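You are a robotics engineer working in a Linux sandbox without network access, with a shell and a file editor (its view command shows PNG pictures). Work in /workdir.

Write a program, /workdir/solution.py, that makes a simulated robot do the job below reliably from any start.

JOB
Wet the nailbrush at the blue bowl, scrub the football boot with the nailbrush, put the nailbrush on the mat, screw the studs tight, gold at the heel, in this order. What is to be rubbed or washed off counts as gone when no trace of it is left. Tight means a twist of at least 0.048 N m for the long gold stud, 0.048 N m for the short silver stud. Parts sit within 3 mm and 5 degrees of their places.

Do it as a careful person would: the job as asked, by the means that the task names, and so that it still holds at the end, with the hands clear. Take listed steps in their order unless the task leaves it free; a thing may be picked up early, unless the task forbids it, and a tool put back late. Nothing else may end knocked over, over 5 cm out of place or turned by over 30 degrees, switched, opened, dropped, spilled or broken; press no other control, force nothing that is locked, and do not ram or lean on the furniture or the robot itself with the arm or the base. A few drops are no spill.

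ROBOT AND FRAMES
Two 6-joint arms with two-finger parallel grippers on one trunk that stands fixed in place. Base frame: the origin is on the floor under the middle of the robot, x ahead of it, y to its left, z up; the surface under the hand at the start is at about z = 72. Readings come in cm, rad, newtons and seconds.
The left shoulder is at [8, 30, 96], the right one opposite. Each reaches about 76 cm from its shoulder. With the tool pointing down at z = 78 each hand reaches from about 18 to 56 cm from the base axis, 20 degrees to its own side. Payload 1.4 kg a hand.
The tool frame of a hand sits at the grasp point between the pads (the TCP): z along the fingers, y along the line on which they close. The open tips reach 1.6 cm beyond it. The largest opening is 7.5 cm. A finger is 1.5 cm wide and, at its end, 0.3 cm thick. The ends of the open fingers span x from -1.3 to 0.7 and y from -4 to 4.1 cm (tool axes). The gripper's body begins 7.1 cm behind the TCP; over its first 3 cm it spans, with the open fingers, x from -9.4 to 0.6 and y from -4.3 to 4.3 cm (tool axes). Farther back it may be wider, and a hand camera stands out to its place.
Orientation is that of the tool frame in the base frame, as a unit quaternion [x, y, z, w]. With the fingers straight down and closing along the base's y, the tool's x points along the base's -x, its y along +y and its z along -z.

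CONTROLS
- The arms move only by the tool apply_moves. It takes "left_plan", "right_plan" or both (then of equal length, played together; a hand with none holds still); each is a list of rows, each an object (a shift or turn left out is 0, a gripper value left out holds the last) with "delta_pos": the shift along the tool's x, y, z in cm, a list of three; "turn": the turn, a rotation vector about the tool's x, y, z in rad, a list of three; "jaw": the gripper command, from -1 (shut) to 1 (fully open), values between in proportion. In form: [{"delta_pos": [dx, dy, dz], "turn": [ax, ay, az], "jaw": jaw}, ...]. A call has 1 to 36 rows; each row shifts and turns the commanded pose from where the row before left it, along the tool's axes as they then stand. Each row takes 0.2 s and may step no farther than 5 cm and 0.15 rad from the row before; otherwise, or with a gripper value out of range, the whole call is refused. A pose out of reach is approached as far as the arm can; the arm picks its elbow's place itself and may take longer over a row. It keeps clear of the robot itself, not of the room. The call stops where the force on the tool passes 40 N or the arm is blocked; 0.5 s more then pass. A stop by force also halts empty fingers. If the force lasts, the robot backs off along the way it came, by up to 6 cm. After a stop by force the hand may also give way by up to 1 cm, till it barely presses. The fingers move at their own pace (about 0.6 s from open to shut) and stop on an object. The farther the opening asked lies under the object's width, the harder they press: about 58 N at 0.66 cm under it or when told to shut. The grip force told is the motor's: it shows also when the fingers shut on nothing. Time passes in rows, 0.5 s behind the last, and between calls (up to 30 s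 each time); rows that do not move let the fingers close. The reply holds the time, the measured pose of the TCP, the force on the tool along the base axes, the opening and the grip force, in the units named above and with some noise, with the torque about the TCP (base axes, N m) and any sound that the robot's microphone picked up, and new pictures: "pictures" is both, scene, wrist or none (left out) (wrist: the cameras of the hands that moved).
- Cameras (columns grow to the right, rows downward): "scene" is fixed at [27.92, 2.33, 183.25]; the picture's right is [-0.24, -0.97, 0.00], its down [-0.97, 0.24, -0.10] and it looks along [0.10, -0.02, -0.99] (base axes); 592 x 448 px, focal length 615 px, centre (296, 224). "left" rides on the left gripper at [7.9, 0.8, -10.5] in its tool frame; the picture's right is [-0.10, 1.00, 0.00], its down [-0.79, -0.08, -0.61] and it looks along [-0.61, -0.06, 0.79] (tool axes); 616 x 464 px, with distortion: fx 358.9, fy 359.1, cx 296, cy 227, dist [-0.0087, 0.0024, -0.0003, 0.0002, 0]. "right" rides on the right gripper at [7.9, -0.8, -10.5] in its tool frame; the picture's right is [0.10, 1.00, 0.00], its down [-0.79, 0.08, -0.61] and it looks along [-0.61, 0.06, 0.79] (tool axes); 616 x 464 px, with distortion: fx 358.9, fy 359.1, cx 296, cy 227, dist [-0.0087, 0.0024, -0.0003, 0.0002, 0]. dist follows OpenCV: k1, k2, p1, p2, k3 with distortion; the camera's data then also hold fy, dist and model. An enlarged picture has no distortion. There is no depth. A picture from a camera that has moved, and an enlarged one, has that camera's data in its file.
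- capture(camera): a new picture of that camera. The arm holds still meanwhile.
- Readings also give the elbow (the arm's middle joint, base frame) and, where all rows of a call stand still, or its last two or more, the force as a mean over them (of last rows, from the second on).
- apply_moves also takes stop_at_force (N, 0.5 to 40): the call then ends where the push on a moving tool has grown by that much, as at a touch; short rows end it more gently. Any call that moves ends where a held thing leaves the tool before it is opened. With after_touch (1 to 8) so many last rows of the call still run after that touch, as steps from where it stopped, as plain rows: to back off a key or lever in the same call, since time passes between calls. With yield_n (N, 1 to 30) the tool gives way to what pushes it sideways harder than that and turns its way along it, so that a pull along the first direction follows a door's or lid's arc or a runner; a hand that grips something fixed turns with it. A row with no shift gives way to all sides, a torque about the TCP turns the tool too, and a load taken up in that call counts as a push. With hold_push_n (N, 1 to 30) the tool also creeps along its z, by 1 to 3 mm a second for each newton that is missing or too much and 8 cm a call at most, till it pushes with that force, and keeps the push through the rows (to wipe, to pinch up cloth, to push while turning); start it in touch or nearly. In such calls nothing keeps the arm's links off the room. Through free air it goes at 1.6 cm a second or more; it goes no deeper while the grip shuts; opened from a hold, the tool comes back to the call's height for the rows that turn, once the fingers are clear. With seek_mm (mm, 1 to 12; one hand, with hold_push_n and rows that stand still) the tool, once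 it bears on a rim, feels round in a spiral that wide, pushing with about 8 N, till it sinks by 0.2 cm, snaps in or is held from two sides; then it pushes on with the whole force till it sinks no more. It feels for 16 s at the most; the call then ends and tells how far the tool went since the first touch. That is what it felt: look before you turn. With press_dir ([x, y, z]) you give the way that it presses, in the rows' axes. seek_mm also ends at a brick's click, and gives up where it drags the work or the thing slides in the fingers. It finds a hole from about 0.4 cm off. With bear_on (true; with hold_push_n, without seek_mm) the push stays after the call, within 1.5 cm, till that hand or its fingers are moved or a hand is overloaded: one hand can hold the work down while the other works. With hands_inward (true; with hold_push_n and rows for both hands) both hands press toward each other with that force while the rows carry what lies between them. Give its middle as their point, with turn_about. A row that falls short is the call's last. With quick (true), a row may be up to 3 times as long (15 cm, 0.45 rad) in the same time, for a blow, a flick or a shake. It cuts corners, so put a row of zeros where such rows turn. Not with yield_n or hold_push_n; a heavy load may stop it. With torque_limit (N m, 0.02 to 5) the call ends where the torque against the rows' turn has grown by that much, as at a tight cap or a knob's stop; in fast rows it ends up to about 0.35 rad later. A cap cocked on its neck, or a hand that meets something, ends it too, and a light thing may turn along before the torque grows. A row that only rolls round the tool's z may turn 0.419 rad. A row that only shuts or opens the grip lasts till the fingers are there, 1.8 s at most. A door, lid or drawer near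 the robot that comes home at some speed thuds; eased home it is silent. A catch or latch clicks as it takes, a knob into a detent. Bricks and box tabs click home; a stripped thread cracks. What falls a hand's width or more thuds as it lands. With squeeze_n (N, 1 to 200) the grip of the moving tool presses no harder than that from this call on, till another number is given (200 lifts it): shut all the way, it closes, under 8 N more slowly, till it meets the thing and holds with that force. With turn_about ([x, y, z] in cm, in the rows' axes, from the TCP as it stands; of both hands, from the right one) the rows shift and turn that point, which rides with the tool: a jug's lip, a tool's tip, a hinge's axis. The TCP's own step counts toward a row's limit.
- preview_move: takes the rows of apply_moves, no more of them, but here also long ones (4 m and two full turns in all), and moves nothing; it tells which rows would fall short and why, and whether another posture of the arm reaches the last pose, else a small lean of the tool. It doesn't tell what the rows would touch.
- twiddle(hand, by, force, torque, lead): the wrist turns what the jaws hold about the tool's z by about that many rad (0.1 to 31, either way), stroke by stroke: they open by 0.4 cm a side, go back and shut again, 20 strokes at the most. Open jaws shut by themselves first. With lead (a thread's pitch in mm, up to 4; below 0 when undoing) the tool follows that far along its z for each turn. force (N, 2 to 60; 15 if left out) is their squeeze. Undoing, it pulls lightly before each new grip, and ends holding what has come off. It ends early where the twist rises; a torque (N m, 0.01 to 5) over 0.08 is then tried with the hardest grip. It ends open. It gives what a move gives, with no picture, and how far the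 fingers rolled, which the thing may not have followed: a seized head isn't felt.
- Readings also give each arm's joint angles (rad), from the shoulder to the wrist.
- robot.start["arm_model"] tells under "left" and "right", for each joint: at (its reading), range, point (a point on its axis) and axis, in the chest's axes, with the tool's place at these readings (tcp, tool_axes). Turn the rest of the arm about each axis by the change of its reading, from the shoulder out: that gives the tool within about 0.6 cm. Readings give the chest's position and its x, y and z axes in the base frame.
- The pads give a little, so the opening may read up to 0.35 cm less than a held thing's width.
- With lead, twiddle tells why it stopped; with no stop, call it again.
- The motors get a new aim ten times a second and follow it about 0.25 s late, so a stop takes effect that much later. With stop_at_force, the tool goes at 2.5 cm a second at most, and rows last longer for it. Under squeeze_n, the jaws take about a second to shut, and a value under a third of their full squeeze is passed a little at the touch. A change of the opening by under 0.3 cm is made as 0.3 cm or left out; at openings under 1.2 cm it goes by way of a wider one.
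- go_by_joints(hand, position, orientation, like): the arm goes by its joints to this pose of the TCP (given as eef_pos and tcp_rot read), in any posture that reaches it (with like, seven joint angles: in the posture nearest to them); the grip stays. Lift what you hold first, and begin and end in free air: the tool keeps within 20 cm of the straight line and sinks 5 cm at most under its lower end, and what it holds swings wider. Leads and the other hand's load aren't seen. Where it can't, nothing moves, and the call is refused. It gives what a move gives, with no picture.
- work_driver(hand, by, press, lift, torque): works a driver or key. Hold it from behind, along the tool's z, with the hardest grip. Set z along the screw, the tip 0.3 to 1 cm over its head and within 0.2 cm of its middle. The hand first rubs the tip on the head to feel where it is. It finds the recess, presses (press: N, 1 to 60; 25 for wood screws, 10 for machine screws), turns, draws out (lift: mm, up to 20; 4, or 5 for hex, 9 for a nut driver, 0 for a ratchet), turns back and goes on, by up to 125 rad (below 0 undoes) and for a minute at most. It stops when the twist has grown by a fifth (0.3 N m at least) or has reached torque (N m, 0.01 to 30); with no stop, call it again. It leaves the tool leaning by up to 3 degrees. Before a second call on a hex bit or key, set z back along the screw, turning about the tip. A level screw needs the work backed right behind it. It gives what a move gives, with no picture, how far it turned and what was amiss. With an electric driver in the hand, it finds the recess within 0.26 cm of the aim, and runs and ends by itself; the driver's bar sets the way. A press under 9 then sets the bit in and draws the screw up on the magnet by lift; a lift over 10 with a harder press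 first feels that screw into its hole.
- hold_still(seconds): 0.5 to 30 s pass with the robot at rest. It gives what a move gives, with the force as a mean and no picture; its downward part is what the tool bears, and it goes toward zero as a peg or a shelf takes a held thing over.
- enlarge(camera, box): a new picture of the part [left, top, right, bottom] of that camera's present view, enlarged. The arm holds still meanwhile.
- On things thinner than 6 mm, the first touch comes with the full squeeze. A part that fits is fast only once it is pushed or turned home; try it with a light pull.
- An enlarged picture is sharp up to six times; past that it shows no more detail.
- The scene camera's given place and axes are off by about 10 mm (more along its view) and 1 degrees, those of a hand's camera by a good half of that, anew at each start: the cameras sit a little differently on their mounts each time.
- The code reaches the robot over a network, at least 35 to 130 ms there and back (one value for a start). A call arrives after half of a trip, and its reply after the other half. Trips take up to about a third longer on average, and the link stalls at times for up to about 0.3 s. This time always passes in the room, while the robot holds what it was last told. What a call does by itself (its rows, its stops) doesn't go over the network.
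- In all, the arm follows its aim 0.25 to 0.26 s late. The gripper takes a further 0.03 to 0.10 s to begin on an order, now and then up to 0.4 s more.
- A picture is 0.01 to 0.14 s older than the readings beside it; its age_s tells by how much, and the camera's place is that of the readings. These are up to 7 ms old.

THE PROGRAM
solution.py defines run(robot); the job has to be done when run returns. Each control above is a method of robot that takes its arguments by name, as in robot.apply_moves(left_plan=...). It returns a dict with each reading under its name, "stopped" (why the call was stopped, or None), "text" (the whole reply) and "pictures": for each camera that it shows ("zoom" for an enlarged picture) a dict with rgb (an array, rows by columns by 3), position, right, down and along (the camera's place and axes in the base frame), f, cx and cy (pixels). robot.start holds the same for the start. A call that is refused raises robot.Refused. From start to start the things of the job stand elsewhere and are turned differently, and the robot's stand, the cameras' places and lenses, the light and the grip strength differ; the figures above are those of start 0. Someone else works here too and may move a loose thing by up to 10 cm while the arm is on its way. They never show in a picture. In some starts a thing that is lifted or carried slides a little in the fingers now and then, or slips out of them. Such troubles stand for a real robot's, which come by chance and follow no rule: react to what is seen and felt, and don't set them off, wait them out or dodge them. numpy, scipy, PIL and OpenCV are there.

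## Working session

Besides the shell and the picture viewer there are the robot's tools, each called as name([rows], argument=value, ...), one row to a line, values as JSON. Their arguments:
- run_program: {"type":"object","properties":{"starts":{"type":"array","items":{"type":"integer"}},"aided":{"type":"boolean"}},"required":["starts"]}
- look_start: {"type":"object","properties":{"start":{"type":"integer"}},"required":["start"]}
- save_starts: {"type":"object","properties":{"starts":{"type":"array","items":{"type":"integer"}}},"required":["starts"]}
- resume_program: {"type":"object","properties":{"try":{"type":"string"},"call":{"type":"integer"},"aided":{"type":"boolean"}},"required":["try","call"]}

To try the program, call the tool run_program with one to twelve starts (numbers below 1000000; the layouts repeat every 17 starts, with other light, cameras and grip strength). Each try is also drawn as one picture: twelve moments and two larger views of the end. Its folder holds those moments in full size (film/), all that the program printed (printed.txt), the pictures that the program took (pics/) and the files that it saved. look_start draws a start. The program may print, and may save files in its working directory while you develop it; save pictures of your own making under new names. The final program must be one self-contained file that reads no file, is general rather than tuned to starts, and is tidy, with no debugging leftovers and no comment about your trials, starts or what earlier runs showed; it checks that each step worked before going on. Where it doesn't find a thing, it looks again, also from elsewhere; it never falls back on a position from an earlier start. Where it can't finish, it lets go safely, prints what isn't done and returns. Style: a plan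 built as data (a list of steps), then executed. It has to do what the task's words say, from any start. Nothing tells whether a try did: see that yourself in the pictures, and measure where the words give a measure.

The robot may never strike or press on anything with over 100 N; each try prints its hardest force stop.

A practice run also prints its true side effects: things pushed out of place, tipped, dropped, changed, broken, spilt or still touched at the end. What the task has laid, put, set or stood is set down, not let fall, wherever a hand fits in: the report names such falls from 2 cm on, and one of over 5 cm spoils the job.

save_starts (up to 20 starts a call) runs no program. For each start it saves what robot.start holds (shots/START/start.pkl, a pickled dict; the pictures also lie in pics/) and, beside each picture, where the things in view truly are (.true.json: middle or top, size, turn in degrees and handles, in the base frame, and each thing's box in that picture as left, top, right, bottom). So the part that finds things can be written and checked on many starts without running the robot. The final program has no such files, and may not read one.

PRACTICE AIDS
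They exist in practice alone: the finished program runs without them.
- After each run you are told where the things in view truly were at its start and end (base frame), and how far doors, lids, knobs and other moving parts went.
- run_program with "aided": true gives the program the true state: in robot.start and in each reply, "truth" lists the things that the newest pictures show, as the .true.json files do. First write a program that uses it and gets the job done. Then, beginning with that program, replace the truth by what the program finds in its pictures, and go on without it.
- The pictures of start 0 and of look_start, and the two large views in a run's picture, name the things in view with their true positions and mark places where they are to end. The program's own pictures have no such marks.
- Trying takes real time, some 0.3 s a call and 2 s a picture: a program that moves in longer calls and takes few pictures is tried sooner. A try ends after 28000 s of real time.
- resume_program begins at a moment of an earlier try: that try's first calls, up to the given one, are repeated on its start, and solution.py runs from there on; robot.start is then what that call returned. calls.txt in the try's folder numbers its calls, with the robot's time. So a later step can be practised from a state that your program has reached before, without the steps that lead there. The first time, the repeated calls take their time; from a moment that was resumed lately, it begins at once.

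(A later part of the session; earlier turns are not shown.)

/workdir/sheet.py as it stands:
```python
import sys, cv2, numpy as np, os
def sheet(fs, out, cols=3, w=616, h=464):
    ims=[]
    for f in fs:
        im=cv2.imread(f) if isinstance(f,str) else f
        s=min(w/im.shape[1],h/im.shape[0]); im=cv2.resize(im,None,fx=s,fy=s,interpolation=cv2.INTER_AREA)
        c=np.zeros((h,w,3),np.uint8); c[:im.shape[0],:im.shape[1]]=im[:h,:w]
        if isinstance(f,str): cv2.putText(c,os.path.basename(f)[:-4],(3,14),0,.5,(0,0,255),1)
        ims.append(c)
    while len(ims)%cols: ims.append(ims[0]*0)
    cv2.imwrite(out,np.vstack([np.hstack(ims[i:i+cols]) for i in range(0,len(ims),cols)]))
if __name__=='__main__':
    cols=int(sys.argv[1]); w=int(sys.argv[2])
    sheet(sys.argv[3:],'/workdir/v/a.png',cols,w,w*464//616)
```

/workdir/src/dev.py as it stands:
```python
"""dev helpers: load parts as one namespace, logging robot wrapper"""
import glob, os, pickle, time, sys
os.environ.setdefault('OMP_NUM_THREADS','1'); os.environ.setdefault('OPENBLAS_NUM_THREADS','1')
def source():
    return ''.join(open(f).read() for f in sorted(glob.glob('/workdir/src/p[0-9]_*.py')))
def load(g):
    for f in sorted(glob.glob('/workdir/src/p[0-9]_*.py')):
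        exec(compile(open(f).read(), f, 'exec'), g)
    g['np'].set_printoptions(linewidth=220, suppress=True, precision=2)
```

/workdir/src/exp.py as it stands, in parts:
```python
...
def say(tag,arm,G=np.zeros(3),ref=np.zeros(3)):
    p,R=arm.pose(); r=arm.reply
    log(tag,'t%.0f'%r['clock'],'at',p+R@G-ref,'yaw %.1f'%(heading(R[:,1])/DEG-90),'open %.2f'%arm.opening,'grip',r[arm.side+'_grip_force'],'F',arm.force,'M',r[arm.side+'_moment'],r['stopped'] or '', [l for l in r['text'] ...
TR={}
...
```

run_program(starts=[1,18,35,52], aided=true)

```text
start 1: the program ran to its end; ended at 94 s after 74 calls; force stops 0; side effects: none; picture: runs/010_start1/film.png
truly, at the start (base frame, cm): nailbrush middle [31.9, -20.1, 74.1], turned 90.0 degrees; blue bowl middle [54.4, -24.8, 74.5], turned -122.0 degrees; football boot middle [50.0, 14.0, 82.0], turned -90.0 degrees; mat top [36.5, -20.0, 72.3], turned -90.0 degrees; long gold stud middle [32.5, 24.6, 74.1], turned -175.0 degrees; long gold stud middle [32.5, 12.6, 74.1], turned -98.0 degrees; short silver stud middle [42.7, 31.4, 73.9], turned 116.0 degrees; short silver stud middle [40.4, 21.9, 73.9], turned 146.0 degrees; short silver stud middle [32.6, 3.8, 73.9], turned 123.0 degrees; short silver stud middle [43.1, -1.1, 73.9], turned 108.0 degrees; iron shoe last middle [50.0, 14.0, 79.0], turned -90.0 degrees; small green work board middle [45.0, 14.0, 72.9], turned -90.0 degrees
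truly, at the end (base frame, cm): nailbrush middle [31.9, -20.1, 74.1], turned 90.0 degrees; blue bowl middle [54.4, -24.8, 74.5], turned -122.0 degrees; football boot middle [50.0, 14.0, 82.0], turned -90.0 degrees; mat top [36.5, -20.0, 72.3], turned -90.0 degrees; long gold stud middle [32.5, 24.6, 74.1], turned -175.0 degrees; short silver stud middle [42.7, 31.4, 73.9], turned 116.0 degrees; short silver stud middle [43.1, -1.1, 73.9], turned 107.0 degrees; iron shoe last middle [50.0, 14.0, 79.0], turned -90.0 degrees; small green work board middle [45.0, 14.0, 72.9], turned -90.0 degrees; leaflet middle [80.9, 3.5, 85.3], turned -90.0 degrees
calibrated left True 0.73 off [ 0.27  0.32  0.3  -2.02  1.91  3.94] shift [-0.97 -0.18  0.39] cam [ 0.71  0.98 -0.86] [-0.3  -0.22  0.6 ] lash [0.15 0.08 0.03 0.02 0.06 0.02]

start 18: the program ran to its end; ended at 73 s after 70 calls; force stops 0; side effects: none; picture: runs/010_start18/film.png
truly, at the start (base frame, cm): nailbrush middle [31.9, -20.1, 74.1], turned 90.0 degrees; blue bowl middle [54.4, -24.8, 74.5], turned -122.0 degrees; football boot middle [50.0, 14.0, 82.0], turned -90.0 degrees; mat top [36.5, -20.0, 72.3], turned -90.0 degrees; long gold stud middle [32.5, 24.6, 74.1], turned -175.0 degrees; long gold stud middle [32.5, 12.6, 74.1], turned -98.0 degrees; short silver stud middle [42.7, 31.4, 73.9], turned 116.0 degrees; short silver stud middle [40.4, 21.9, 73.9], turned 146.0 degrees; short silver stud middle [32.6, 3.8, 73.9], turned 123.0 degrees; short silver stud middle [43.1, -1.1, 73.9], turned 108.0 degrees; iron shoe last middle [50.0, 14.0, 79.0], turned -90.0 degrees; small green work board middle [45.0, 14.0, 72.9], turned -90.0 degrees; leaflet middle [80.9, 48.5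, 85.3], turned -90.0 degrees
truly, at the end (base frame, cm): nailbrush middle [31.9, -20.1, 74.1], turned 90.0 degrees; blue bowl middle [54.4, -24.8, 74.5], turned -122.0 degrees; football boot middle [50.0, 14.0, 82.0], turned -90.0 degrees; mat top [36.5, -20.0, 72.3], turned -90.0 degrees; short silver stud middle [42.7, 31.4, 73.9], turned 116.0 degrees; short silver stud middle [47.2, 13.0, 87.3], turned -26.0 degrees; short silver stud middle [43.1, -1.1, 73.9], turned 108.0 degrees; iron shoe last middle [50.0, 14.0, 79.0], turned -90.0 degrees; small green work board middle [45.0, 14.0, 72.9], turned -90.0 degrees; leaflet middle [80.9, 3.5, 85.3], turned -90.0 degrees
calibrated left True 0.7 off [ 0.14  0.19  0.72 -2.38  1.71  3.63] shift [-0.97 -0.26  0.46] cam [ 0.08  0.96 -0.14] [ 0.24 -0.31 -0.05] lash [0.16 0.08 0.04 0.02 0.05 0.01]

start 35: the program ran to its end; ended at 89 s after 81 calls; force stops 0; side effects: none; picture: runs/010_start35/film.png
truly, at the start (base frame, cm): nailbrush middle [31.9, -20.1, 74.1], turned 90.0 degrees; blue bowl middle [54.4, -24.8, 74.5], turned -122.0 degrees; football boot middle [50.0, 14.0, 82.0], turned -90.0 degrees; mat top [36.5, -20.0, 72.3], turned -90.0 degrees; long gold stud middle [32.5, 24.6, 74.1], turned -175.0 degrees; long gold stud middle [32.5, 12.6, 74.1], turned -98.0 degrees; short silver stud middle [42.7, 31.4, 73.9], turned 116.0 degrees; short silver stud middle [40.4, 21.9, 73.9], turned 146.0 degrees; short silver stud middle [32.6, 3.8, 73.9], turned 123.0 degrees; short silver stud middle [43.1, -1.1, 73.9], turned 108.0 degrees; iron shoe last middle [50.0, 14.0, 79.0], turned -90.0 degrees; small green work board middle [45.0, 14.0, 72.9], turned -90.0 degrees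; leaflet middle [80.9, 48.5, 85.3], turned -90.0 degrees
truly, at the end (base frame, cm): nailbrush middle [31.9, -20.1, 74.1], turned 90.0 degrees; blue bowl middle [54.4, -24.8, 74.5], turned -122.0 degrees; football boot middle [50.0, 14.0, 82.0], turned -90.0 degrees; mat top [36.5, -20.0, 72.3], turned -90.0 degrees; long gold stud middle [32.5, 24.6, 74.1], turned -175.0 degrees; long gold stud middle [32.5, 12.6, 74.1], turned -98.0 degrees; short silver stud middle [42.7, 31.4, 73.9], turned 116.0 degrees; short silver stud middle [48.1, 13.3, 87.3], turned -14.0 degrees; short silver stud middle [43.1, -1.1, 73.9], turned 108.0 degrees; iron shoe last middle [50.0, 14.0, 79.0], turned -90.0 degrees; small green work board middle [45.0, 14.0, 72.9], turned -90.0 degrees; leaflet middle [80.9, 3.5, 85.3], turned -90.0 degrees
calibrated left True 0.69 off [ 0.15  0.44  0.53 -2.26  1.83  3.77] shift [-0.99 -0.27  0.57] cam [ 0.5   0.07 -0.51] [ 0.03 -0.3  -0.43] lash [0.16 0.08 0.04 0.02 0.07 0.01]

start 52: the program ran to its end; ended at 326 s after 185 calls; force stops 0; side effects: none; picture: runs/010_start52/film.png
truly, at the start (base frame, cm): nailbrush middle [31.9, -20.1, 74.1], turned 90.0 degrees; blue bowl middle [54.4, -24.8, 74.5], turned -122.0 degrees; football boot middle [50.0, 14.0, 82.0], turned -90.0 degrees; mat top [36.5, -20.0, 72.3], turned -90.0 degrees; long gold stud middle [32.5, 24.6, 74.1], turned -175.0 degrees; long gold stud middle [32.5, 12.6, 74.1], turned -98.0 degrees; short silver stud middle [42.7, 31.4, 73.9], turned 116.0 degrees; short silver stud middle [40.4, 21.9, 73.9], turned 146.0 degrees; short silver stud middle [32.6, 3.8, 73.9], turned 123.0 degrees; short silver stud middle [43.1, -1.1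, 73.9], turned 108.0 degrees; iron shoe last middle [50.0, 14.0, 79.0], turned -90.0 degrees; small green work board middle [45.0, 14.0, 72.9], turned -90.0 degrees
truly, at the end (base frame, cm): nailbrush middle [31.9, -20.1, 74.1], turned 90.0 degrees; blue bowl middle [54.4, -24.8, 74.5], turned -122.0 degrees; football boot middle [50.0, 14.1, 82.0], turned -90.0 degrees; mat top [36.5, -20.0, 72.3], turned -90.0 degrees; long gold stud middle [32.5, 24.6, 74.1], turned -175.0 degrees; short silver stud middle [42.7, 31.4, 73.9], turned 116.0 degrees; short silver stud middle [47.1, 11.3, 86.9], turned -41.0 degrees; short silver stud middle [43.1, -1.1, 73.9], turned 108.0 degrees; iron shoe last middle [50.0, 14.1, 79.0], turned -90.0 degrees; small green work board middle [45.0, 14.1, 72.9], turned -90.0 degrees; leaflet middle [80.9, 3.5, 85.3], turned -90.0 degrees
calibrated left True 0.68 off [ 0.24  0.44  0.44 -2.23  1.83  3.86] shift [-1.   -0.19  0.53] cam [ 0.52 -0.12 -0.11] [-0.24 -0.46  0.64] lash [0.16 0.09 0.02 0.03 0.07 0.04]
```

```bash
cd /workdir && cut -c1-230 runs/010_start52/log.txt | sed 's/  */ /g' | head -32; grep "height\|stroke" runs/010_start52/log.txt | sed 's/  */ /g' | cut -c1-200 | paste - - | sed 's/ t[0-9]* at//' | tail -17;  grep see runs/010_start52/log.txt | tail -19 | sed 's/.*tilt \([0-9.]*\) yaw \([-0-9.]*\).*truth/\1 \2/' | tr '\n' ';'
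```

```text
 see 1 0.53 mid [32.37 3.43 74.1 ] tilt 0.8 yaw -57.0 inhand [ 1.39 -0.29 3.19] [-0.69 0.01 -0.72] truth [32.6 3.8 73.9] 123/0
 see 2 0.56 mid [32.24 3.41 74.11] tilt 0.6 yaw -56.8 inhand [ 0.32 -0.29 1.21] [-0.7 0.01 -0.71] truth [32.6 3.8 73.9] 123/0
centre t27 at [-0.1 -0.11 -0.08] yaw -56.3 open 3.02 grip 0.1 F [-1.1 0. 0.1] M [-0.01, -0.01, 0.0] ["left joints allow a turn about the tool's z of: [1.745, -2.443]"]
 see 3 0.53 mid [32.19 3.35 74.12] tilt 0.5 yaw -56.9 inhand [0.17 0.07 1.24] [-0.7 -0.02 -0.72] truth [32.6 3.8 73.9] 123/0
centre t30 at [-0.01 -0.04 -0.1 ] yaw -55.8 open 3.02 grip 0.0 F [1. 1.1 0.2] M [-0.02, -0.02, 0.0] ["left joints allow a turn about the tool's z of: [1.745, -2.443]"]
 see 4 0.41 mid [32.22 3.46 74.15] tilt 3.9 yaw -56.8 inhand [0.18 0.11 1.16] [-0.65 -0.03 -0.76] truth [32.6 3.8 73.9] 123/0
centre t32 at [-0.01 -0.05 -0.11] yaw -56.8 open 3.02 grip 0.1 F [ 1. 0.6 -0.3] M [-0.03, 0.01, 0.03] ["left joints allow a turn about the tool's z of: [1.745, -2.443]"]
 see 5 0.37 mid [32.22 3.42 74.06] tilt 5.2 yaw -57.0 inhand [0.22 0. 1.3 ] [-0.63 -0.01 -0.77] truth [32.6 3.8 73.9] 123/0
shut t36 at [ 0. -0.01 -0. ] yaw -56.8 open 1.65 grip 6.8 F [ 0.21 0.13 -0.34] M [0.0, -0.04, 0.0] ["left joints allow a turn about the tool's z of: [1.745, -2.443]"]
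firm t37 at [ 0.02 -0.01 -0.01] yaw -56.8 open 1.60 grip 27.6 F [-0.17 0.53 0.24] M [-0.02, -0.06, 0.0] ["left joints allow a turn about the tool's z of: [1.745, -2.443]"]
 see 6 0.54 mid [32.21 3.45 74. ] tilt 0.3 yaw -57.0 inhand [0.29 0. 1.32] [-0.7 -0.01 -0.72] truth [32.6 3.8 73.9] 123/0
 see 7 0.50 mid [32.44 3.26 77.16] tilt 0.9 yaw -57.0 inhand [0.29 0.01 1.32] [-0.7 -0.01 -0.72] truth [32.7 3.7 77. ] 123/0
 see 8 0.51 mid [46.86 11.04 87.42] tilt 1.6 yaw 34.4 inhand [0.31 0.01 1.27] [-0.67 -0. -0.74] truth [47.1 11.2 87.4] -145/0 sock 0.28 [47.39 11.37 86.35] pin-sock [-0.51 -0.31 0.14]
align t50 at [-0.51 -0.28 0.14] yaw 35.4 open 1.60 grip 27.3 F [ 0. -0.4 2.3] M [-0.02, 0.02, 0.04] ["left joints allow a turn about the tool's z of: [3.142, -0.873]"]
 see 9 0.55 mid [46.93 11.11 87.39] tilt 0.6 yaw 34.6 inhand [0.27 0. 1.36] [-0.69 -0. -0.73] truth [47.1 11.2 87.4] -145/0 sock 0.31 [47.66 11.58 86.27] pin-sock [-0.72 -0.46 0.2 ]
align t55 at [-0.71 -0.45 0.15] yaw 35.4 open 1.60 grip 26.7 F [ 1. -0.9 2.1] M [-0.06, 0.01, -0.01] ["left joints allow a turn about the tool's z of: [3.142, -0.873]"]
 see 10 0.56 mid [46.93 11.1 87.35] tilt 0.5 yaw 34.5 inhand [0.28 0. 1.35] [-0.7 0. -0.72] truth [47.1 11.2 87.4] -145/0 sock 0.33 [47.87 11.71 86.17] pin-sock [-0.94 -0.61 0.26]
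align t60 at [-0.9 -0.55 0.26] yaw 35.3 open 1.60 grip 27.6 F [-1.9 0. 1.4] M [-0.17, -0.06, -0.03] ["left joints allow a turn about the tool's z of: [3.142, -0.873]"]
 see 11 0.39 mid [46.98 11.17 87.25] tilt 6.6 yaw 35.3 inhand [0.33 0.01 1.44] [-0.79 0.02 -0.61] truth [47.1 11.2 87.4] -145/0 sock 0.34 [48.01 11.83 86.16] pin-sock [-1.11 -0.73 0.17]
align t65 at [-1.07 -0.67 0.17] yaw 35.5 open 1.62 grip 28.5 F [-0.4 -2.1 1.7] M [-0.19, -0.08, 0.0] ["left joints allow a turn about the tool's z of: [3.142, -0.873]"]
down t66 at [-0.98 -0.63 0.15] yaw 34.2 open 1.60 grip 28.0 F [ 0.2 -5.25 3.76] M [-0.13, 0.15, 0.0] ["left joints allow a turn about the tool's z of: [3.142, -1.047]"]
 see 12 0.43 mid [46.97 11.15 87.31] tilt 2.5 yaw 33.7 inhand [0.33 0. 1.31] [-0.8 0.01 -0.61] truth [47.1 11.2 87.4] -146/0 sock 0.32 [48.19 11.91 86.22] pin-sock [-1.26 -0.77 0.16]
down t68 at [-0.96 -0.62 0.15] yaw 34.0 open 1.60 grip 27.5 F [-4.66 -2.93 7.53] M [-0.2, 0.13, -0.02] ["left joints allow a turn about the tool's z of: [3.142, -1.047]"]
 see 13 0.42 mid [46.9 11.1 87.31] tilt 3.7 yaw 33.6 inhand [0.4 0.01 1.23] [-0.81 -0. -0.58] truth [47.1 11.2 87.4] -146/0 sock 0.23 [48.25 11.87 86.24] pin-sock [-1.41 -0.78 0.15]
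down t69 at [-0.96 -0.62 0.13] yaw 34.1 open 1.60 grip 27.5 F [-6.84 -1.2 8.31] M [-0.15, 0.07, -0.03] ["left joints allow a turn about the tool's z of: [3.142, -1.047]"]
 see 14 0.42 mid [46.89 11.1 87.29] tilt 3.9 yaw 33.8 inhand [0.4 0.01 1.22] [-0.82 -0.01 -0.58] truth [47.1 11.2 87.4] -146/0 sock 0.31 [48.19 11.87 86.24] pin-sock [-1.36 -0.79 0.13]
first t74 at [-1.05 -0.93 -0.05] yaw -84.8 open 1.62 grip 28.4 F [-7.4 -1.1 0.5] M [0.04, 0.07, 0.02] ["left joints allow a turn about the tool's z of: [0.698, -3.491]"]
 see 15 0.37 mid [46.98 11.09 87.18] tilt 0.6 yaw -85.6 inhand [0.3 0.01 1.22] [-0.82 -0.03 -0.58] truth [47.1 11.2 87.3] 94/0 sock 0.11 [47.99 11.78 86.2 ] pin-sock [-1.01 -0.68 0.06]
 see 16 0.56 mid [46.92 11. 87.22] tilt 0.1 yaw -85.3 inhand [0.28 0.01 1.23] [-0.81 -0.03 -0.58] truth [47.1 11.2 87.3] 94/0 sock 0.08 [48.14 11.87 86.22] pin-sock [-1.22 -0.87 0.07]
 back t80 at [ 0.22 -0.02 0.87] yaw 34.7 open 3.00 grip 0.1 F [-3.1 4.1 1.9] M [-0.06, 0.0, -0.05] ["left joints allow a turn about the tool's z of: [3.142, -1.047]"]
stroke0 t87 at [-0.94 -1.88 0.99] yaw -86.5 open 1.65 grip 9.1 F [-5.5 -4.7 -2.8] M [0.0, 0.0, 0.08] ["left joints allow a turn about the tool's z of: [0.698, -3.491]"]
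 see 17 0.43 mid [46.91 10.96 87.11] tilt 3.3 yaw -89.3 inhand [0.93 0.01 0.39] [-0.83 -0.04 -0.56] truth [47.1 11.2 87.3] -28/0
stroke1 [-1.04 -2.03 0.86] yaw -90.8 open 1.65 grip 11.3 F [-6.6 -6.1 -2.7] M [0.01, 0.0, 0.02] ["left joints allow a turn about the tool's z of: [0.524, -3.491]"]	 height 0.605
stroke2 [-1.08 -2.02 0.9 ] yaw -92.2 open 1.65 grip 11.0 F [-6.8 -6.9 -3.1] M [0.0, 0.02, 0.03] ["left joints allow a turn about the tool's z of: [0.524, -3.665]"]	 height 0.568
stroke3 [-1.14 -2.01 0.83] yaw -94.4 open 1.65 grip 15.2 F [-7.1 -6.8 -2.2] M [0.04, 0.02, 0.05] ["left joints allow a turn about the tool's z of: [0.524, -3.665]"]	 height 0.521
stroke4 [-1.16 -1.89 0.82] yaw -95.8 open 1.65 grip 12.0 F [-7.9 -5.4 -2.5] M [0.02, 0.03, 0.0] ["left joints allow a turn about the tool's z of: [0.524, -3.665]"]	 height 0.496
stroke5 [-1.24 -1.91 0.8 ] yaw -98.5 open 1.65 grip 16.0 F [-7.1 -5.3 -1.7] M [0.0, 0.02, 0.04] ["left joints allow a turn about the tool's z of: [0.349, -3.84]"]	 height 0.471
stroke6 [-1.29 -1.8 0.79] yaw -100.4 open 1.65 grip 15.7 F [-9.5 -4. -2.1] M [0.03, 0.02, 0.03] ["left joints allow a turn about the tool's z of: [0.349, -3.84]"]	 height 0.342
stroke7 [-1.37 -1.9 0.8 ] yaw -102.9 open 1.65 grip 15.5 F [-8.9 -3.5 -2.5] M [0.01, 0.01, 0.03] ["left joints allow a turn about the tool's z of: [0.175, -3.84]"]	 height 0.365
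stroke8 [-1.35 -1.83 0.84] yaw -103.2 open 1.65 grip 11.1 F [-9. -4.3 -1.6] M [0.0, 0.03, 0.05] ["left joints allow a turn about the tool's z of: [0.175, -3.84]"]	 height 0.349
stroke9 [-1.36 -1.76 0.79] yaw -104.2 open 1.65 grip 11.6 F [-8.7 -3.2 -1. ] M [-0.03, 0.08, 0.01] ["left joints allow a turn about the tool's z of: [0.175, -3.84]"]	 height 0.320
stroke10 [-1.42 -1.8 0.74] yaw -105.7 open 1.65 grip 10.9 F [-10. -3.8 -2. ] M [-0.05, -0.03, 0.06] ["left joints allow a turn about the tool's z of: [0.175, -1.047]"]	 height 0.268
stroke11 [-1.42 -1.75 0.74] yaw -105.8 open 1.65 grip 10.1 F [-9.7 -4. -0.7] M [-0.06, 0.04, 0.06] ["left joints allow a turn about the tool's z of: [0.175, -1.047]"]	 height 0.274
stroke12 [-1.43 -1.84 0.75] yaw -105.8 open 1.62 grip 10.4 F [-8.8 -3.5 -1.6] M [-0.07, 0.03, 0.04] ["left joints allow a turn about the tool's z of: [0.175, -1.047]"]	 height 0.266
stroke13 [-1.37 -1.78 0.76] yaw -104.5 open 1.62 grip 11.3 F [-9.4 -4.8 -0.4] M [-0.07, 0.06, 0.09] ["left joints allow a turn about the tool's z of: [0.175, -1.396]"]	 height 0.204
stroke14 [-1.34 -1.94 0.76] yaw -103.9 open 1.60 grip 10.0 F [-9.6 -4.3 -1.9] M [-0.07, 0.03, 0.03] ["left joints allow a turn about the tool's z of: [0.175, -3.84]"]	 height 0.231
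stroke15 [-1.27 -1.91 0.75] yaw -100.7 open 1.62 grip 14.6 F [-7.2 -4.4 -1.9] M [0.03, 0.0, 0.03] ["left joints allow a turn about the tool's z of: [0.349, -3.84]"]	 height 0.091
stroke16 [ 0.63 -0.59 1.6 ] yaw -18.0 open 0.00 grip 37.6 F [ 0.3 -0.5 0.2] M [0.0, 0.03, -0.01] stopped in row 7 (left hand): the held thing left the tool; the commanded pose is now the measu	 height 0.227
stroke17 [0.16 0.09 0.88] yaw -71.7 open 0.00 grip 42.9 F [-6.1 -0.9 0.4] M [-0.02, -0.07, 0.04] ["left joints allow a turn about the tool's z of: [1.047, -3.142]"]	 height 0.133
0.1 -85.3 [47.1 11.2 87.3] 94/0 sock 0.08 [48.14 11.87 86.22] pin-sock [-1.22 -0.87  0.07];3.3 -89.3 [47.1 11.2 87.3] -28/0;1.0 -91.1 [47.1 11.2 87.3] -151/0;1.0 -93.4 [47.1 11.2 87.3] 87/0;1.2 -94.9 [47.1 11.2 87.2] -35/0;0.8 -97.7 [47.1 11.3 87.2] -158/0;0.8 -99.6 [47.1 11.3 87.2] 80/0;4.3 -102.8 [47.1 11.3 87.2] -42/0;2.9 -103.2 [47.1 11.3 87.1] -164/0;1.5 -103.9 [47.1 11.3 87.1] 76/0;1.0 -105.4 [47.1 11.3 87.1] -45/0;1.2 -105.5 [47.1 11.3 87. ] -165/0;0.7 -105.5 [47.1 11.3 87. ] 75/0;0.5 -104.3 [47.1 11.3 87. ] -44/0;0.6 -103.8 [47.1 11.3 87. ] -163/0;0.6 -100.3 [47.1 11.3 86.9] 80/0;4.3 -98.3 [47.1 11.3 86.9] -37/0;3.2 -12.8 [47.1 11.3 86.9] -40/0;9.7 -78.4 [47.1 11.3 86.9] -41/0;
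```

```bash
cd /workdir && sed -i "s/('left_','right_','chest','clock','stopped')/('left','right','chest','clock','stopped')/" src/exp.py && python3 sheet.py 4 390 runs/010_start52/fit{004,007,008,011,014,016,033}.jpg runs/010_start18/fit00{5,6,7}.jpg runs/010_start1/fit00{6,8}.jpg; for s in 1 18 35; do echo == $s; grep "see\|shut\|centre" runs/010_start$s/log.txt | sed 's/  */ /g; s/\["left.*//' | cut -c1-140 | head -11; done
```

```text
== 1
 see 1 0.52 mid [32.41 3.39 74.05] tilt 0.8 yaw -57.0 inhand [ 1.14 -0.31 3.4 ] [-0.69 0. -0.72] truth [32.6 3.8 73.9] 123/0
 see 2 0.56 mid [32.37 3.43 74.01] tilt 0.5 yaw -57.0 inhand [ 0.36 -0.01 1.28] [-0.7 -0.01 -0.71] truth [32.6 3.8 73.9] 123/0
shut t26 at [ 0.09 -0.11 0.09] yaw -57.1 open 1.66 grip 6.1 F [-0.66 0.52 0.91] M [-0.04, 0.0, 0.05] 
 see 3 0.58 mid [32.37 3.41 74.03] tilt 0.5 yaw -57.2 inhand [0.37 0. 1.26] [-0.7 -0.01 -0.71] truth [32.6 3.8 73.9] 123/0
 see 4 0.40 mid [32.61 3.15 77.16] tilt 3.5 yaw -57.8 inhand [ 0.37 -0.01 1.36] [-0.75 -0.02 -0.66] truth [32.8 3.6 77.1] 123/1
 see 5 0.37 mid [46.93 11.06 87.63] tilt 4.3 yaw 33.0 inhand [ 0.4 -0.03 1.43] [-0.8 -0.02 -0.6 ] truth [46.9 11.1 87.7] -145/4 sock 0.33 [4
 see 6 0.40 mid [47.62 11.49 87.5 ] tilt 2.0 yaw 34.3 inhand [ 0.35 -0.05 1.51] [-0.8 -0.03 -0.6 ] truth [47.5 11.5 87.6] -144/6 sock 0.36 [
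 see 7 0.41 mid [47.61 11.47 87.5 ] tilt 2.0 yaw 34.9 inhand [ 0.39 -0.04 1.45] [-0.8 -0.03 -0.6 ] truth [47.6 11.5 87.6] -143/6 sock 0.38 [
 see 8 0.41 mid [47.79 11.63 87.34] tilt 1.7 yaw 35.5 inhand [ 0.35 -0.04 1.51] [-0.8 -0.01 -0.6 ] truth [47.7 11.6 87.5] -143/7 sock 0.20 [
 see 9 0.41 mid [47.93 11.79 87.25] tilt 1.0 yaw 33.0 inhand [ 0.29 -0.06 1.57] [-0.79 -0.01 -0.61] truth [47.8 11.7 87.4] -145/8 sock 0.41 
 see 10 0.40 mid [47.85 11.69 87.31] tilt 1.3 yaw 32.8 inhand [ 0.38 -0.04 1.46] [-0.8 -0.02 -0.6 ] truth [47.8 11.7 87.4] -145/9 sock 0.31 
== 18
 see 1 0.52 mid [32.38 3.44 74.14] tilt 0.9 yaw -56.9 inhand [ 1.33 -0.39 3.23] [-0.69 -0. -0.72] truth [32.6 3.8 73.9] 123/0
 see 2 0.57 mid [32.32 3.5 74.11] tilt 0.5 yaw -56.9 inhand [ 0.39 -0.03 1.29] [-0.7 0. -0.71] truth [32.6 3.8 73.9] 123/0
centre t26 at [ 0. -0.05 0.01] yaw -58.3 open 3.01 grip 0.0 F [-0.3 0. 1.2] M [0.0, -0.03, 0.03] 
 see 3 0.57 mid [32.19 3.39 74.12] tilt 0.6 yaw -57.1 inhand [ 0.23 -0.14 1.31] [-0.7 0.03 -0.72] truth [32.6 3.8 73.9] 123/0
centre t28 at [-0.03 -0.01 0.02] yaw -55.0 open 3.01 grip 0.1 F [-1.2 0.7 1.7] M [0.0, 0.02, 0.01] 
 see 4 0.53 mid [32.33 3.49 74.13] tilt 0.5 yaw -57.2 inhand [0.22 0.2 1.32] [-0.7 -0.03 -0.72] truth [32.6 3.8 73.9] 123/0
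centre t30 at [ 0. 0. -0.] yaw -56.5 open 3.01 grip 0.0 F [-1. 0.7 1.5] M [-0.02, 0.05, 0.01] 
 see 5 0.51 mid [32.34 3.48 74.12] tilt 0.7 yaw -58.3 inhand [0.21 0. 1.34] [-0.7 0.01 -0.72] truth [32.6 3.8 73.9] 123/0
shut t34 at [-0.02 -0.02 0.01] yaw -56.5 open 1.64 grip 7.0 F [-0.55 0.8 0.96] M [0.0, 0.01, -0.03] 
 see 6 0.56 mid [32.3 3.46 74.13] tilt 0.4 yaw -56.9 inhand [ 0.24 -0. 1.3 ] [-0.7 -0. -0.72] truth [32.6 3.8 73.9] 123/0
 see 7 0.34 mid [32.5 3.25 77.08] tilt 7.9 yaw -58.6 inhand [ 0.37 -0.02 1.33] [-0.8 -0.01 -0.6 ] truth [32.8 3.6 77. ] 123/1
== 35
 see 1 0.53 mid [32.39 3.41 74.1 ] tilt 0.9 yaw -57.2 inhand [ 1.3 -0.31 3.27] [-0.69 0. -0.72] truth [32.6 3.8 73.9] 123/0
 see 2 0.54 mid [32.21 3.37 74.12] tilt 0.6 yaw -57.0 inhand [ 0.41 -0.09 1.2 ] [-0.7 -0. -0.71] truth [32.6 3.8 73.9] 123/0
centre t26 at [ 0.04 -0.07 -0.02] yaw -55.6 open 3.02 grip 0.0 F [ 0.8 -1.1 0.1] M [0.01, 0.03, 0.01] 
 see 3 0.54 mid [32.28 3.44 74.13] tilt 0.5 yaw -56.9 inhand [0.28 0.1 1.23] [-0.7 -0.03 -0.71] truth [32.6 3.8 73.9] 123/0
centre t30 at [-0.04 -0.15 -0.05] yaw -56.3 open 3.02 grip 0.0 F [ 0.7 -0.9 0. ] M [0.0, 0.01, 0.0] 
 see 4 0.54 mid [32.22 3.39 74.11] tilt 0.5 yaw -56.8 inhand [0.27 0.04 1.23] [-0.7 -0.02 -0.71] truth [32.6 3.8 73.9] 123/0
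centre t34 at [ 0.04 -0.07 -0.04] yaw -56.7 open 3.02 grip 0.0 F [ 1.3 -0.5 -1.1] M [0.03, 0.02, -0.03] 
 see 5 0.54 mid [32.22 3.4 74.1 ] tilt 0.5 yaw -56.9 inhand [0.26 0.01 1.23] [-0.7 -0.01 -0.71] truth [32.6 3.8 73.9] 123/0
shut t37 at [ 0.03 -0.08 -0.04] yaw -56.7 open 1.65 grip 6.6 F [ 0.65 -0.38 0.72] M [0.07, 0.08, 0.01] 
 see 6 0.42 mid [32.33 3.18 74.02] tilt 2.3 yaw -57.1 inhand [ 0.15 -0. 1.46] [-0.73 -0.01 -0.68] truth [32.6 3.8 73.9] 123/0
 see 7 0.51 mid [32.61 3.16 77.27] tilt 1.4 yaw -57.1 inhand [0.22 0. 1.27] [-0.69 -0.01 -0.72] truth [32.9 3.5 77.2] 123/1
```

View /workdir/v/a.png

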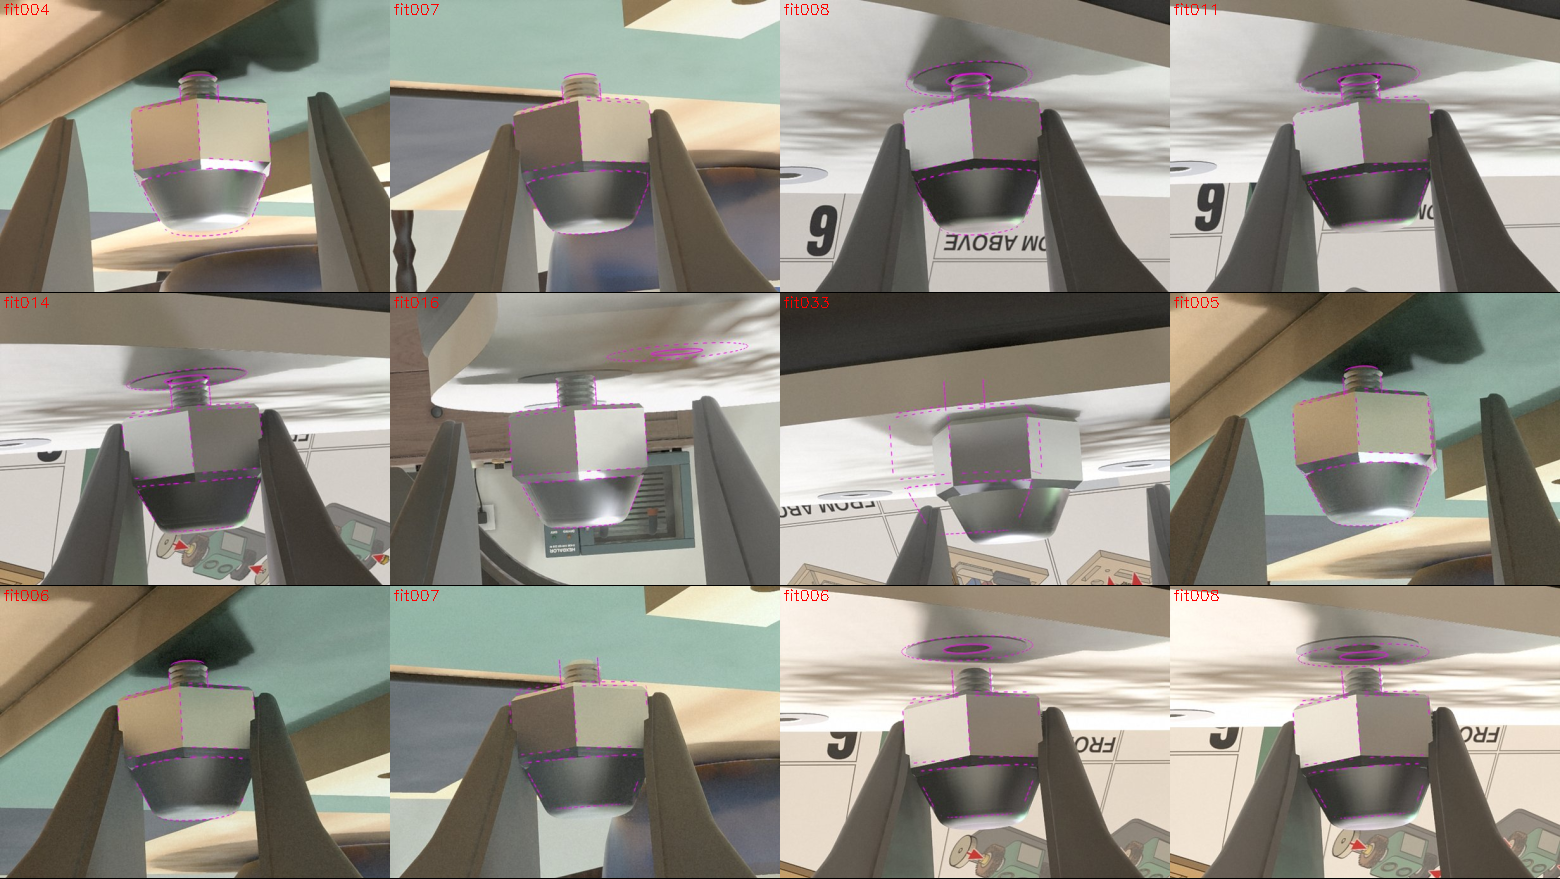

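```bash
cd /workdir; ls; ls src runs | head -80; wc -l src/*.py solution.py
```

```text
layouts.pkl
pics
runs
sheet.py
shots
solution.py
src
start0
v
runs:
002_start0
003_start0
004_start0
004_start11
004_start17
005_start0
005_start20
005_start21
005_start22
005_start23
005_start24
005_start27
005_start28
005_start29
005_start31
005_start32
005_start33
006_start11
006_start15
007_start11
007_start15
008_start1
008_start18
008_start35
009_start1
009_start18
009_start35
009_start52
010_start1
010_start18
010_start35
010_start52

src:
__pycache__
dev.py
exp.py
kin0.py
lib0.py
off.py
p1_core.py
p2_arm.py
p3_boot.py
p4_stud.py
p5_space.py
    9 src/dev.py
   70 src/exp.py
   38 src/kin0.py
   33 src/lib0.py
   23 src/off.py
  194 src/p1_core.py
  220 src/p2_arm.py
  130 src/p3_boot.py
  251 src/p4_stud.py
  144 src/p5_space.py
   58 solution.py
 1170 total
```

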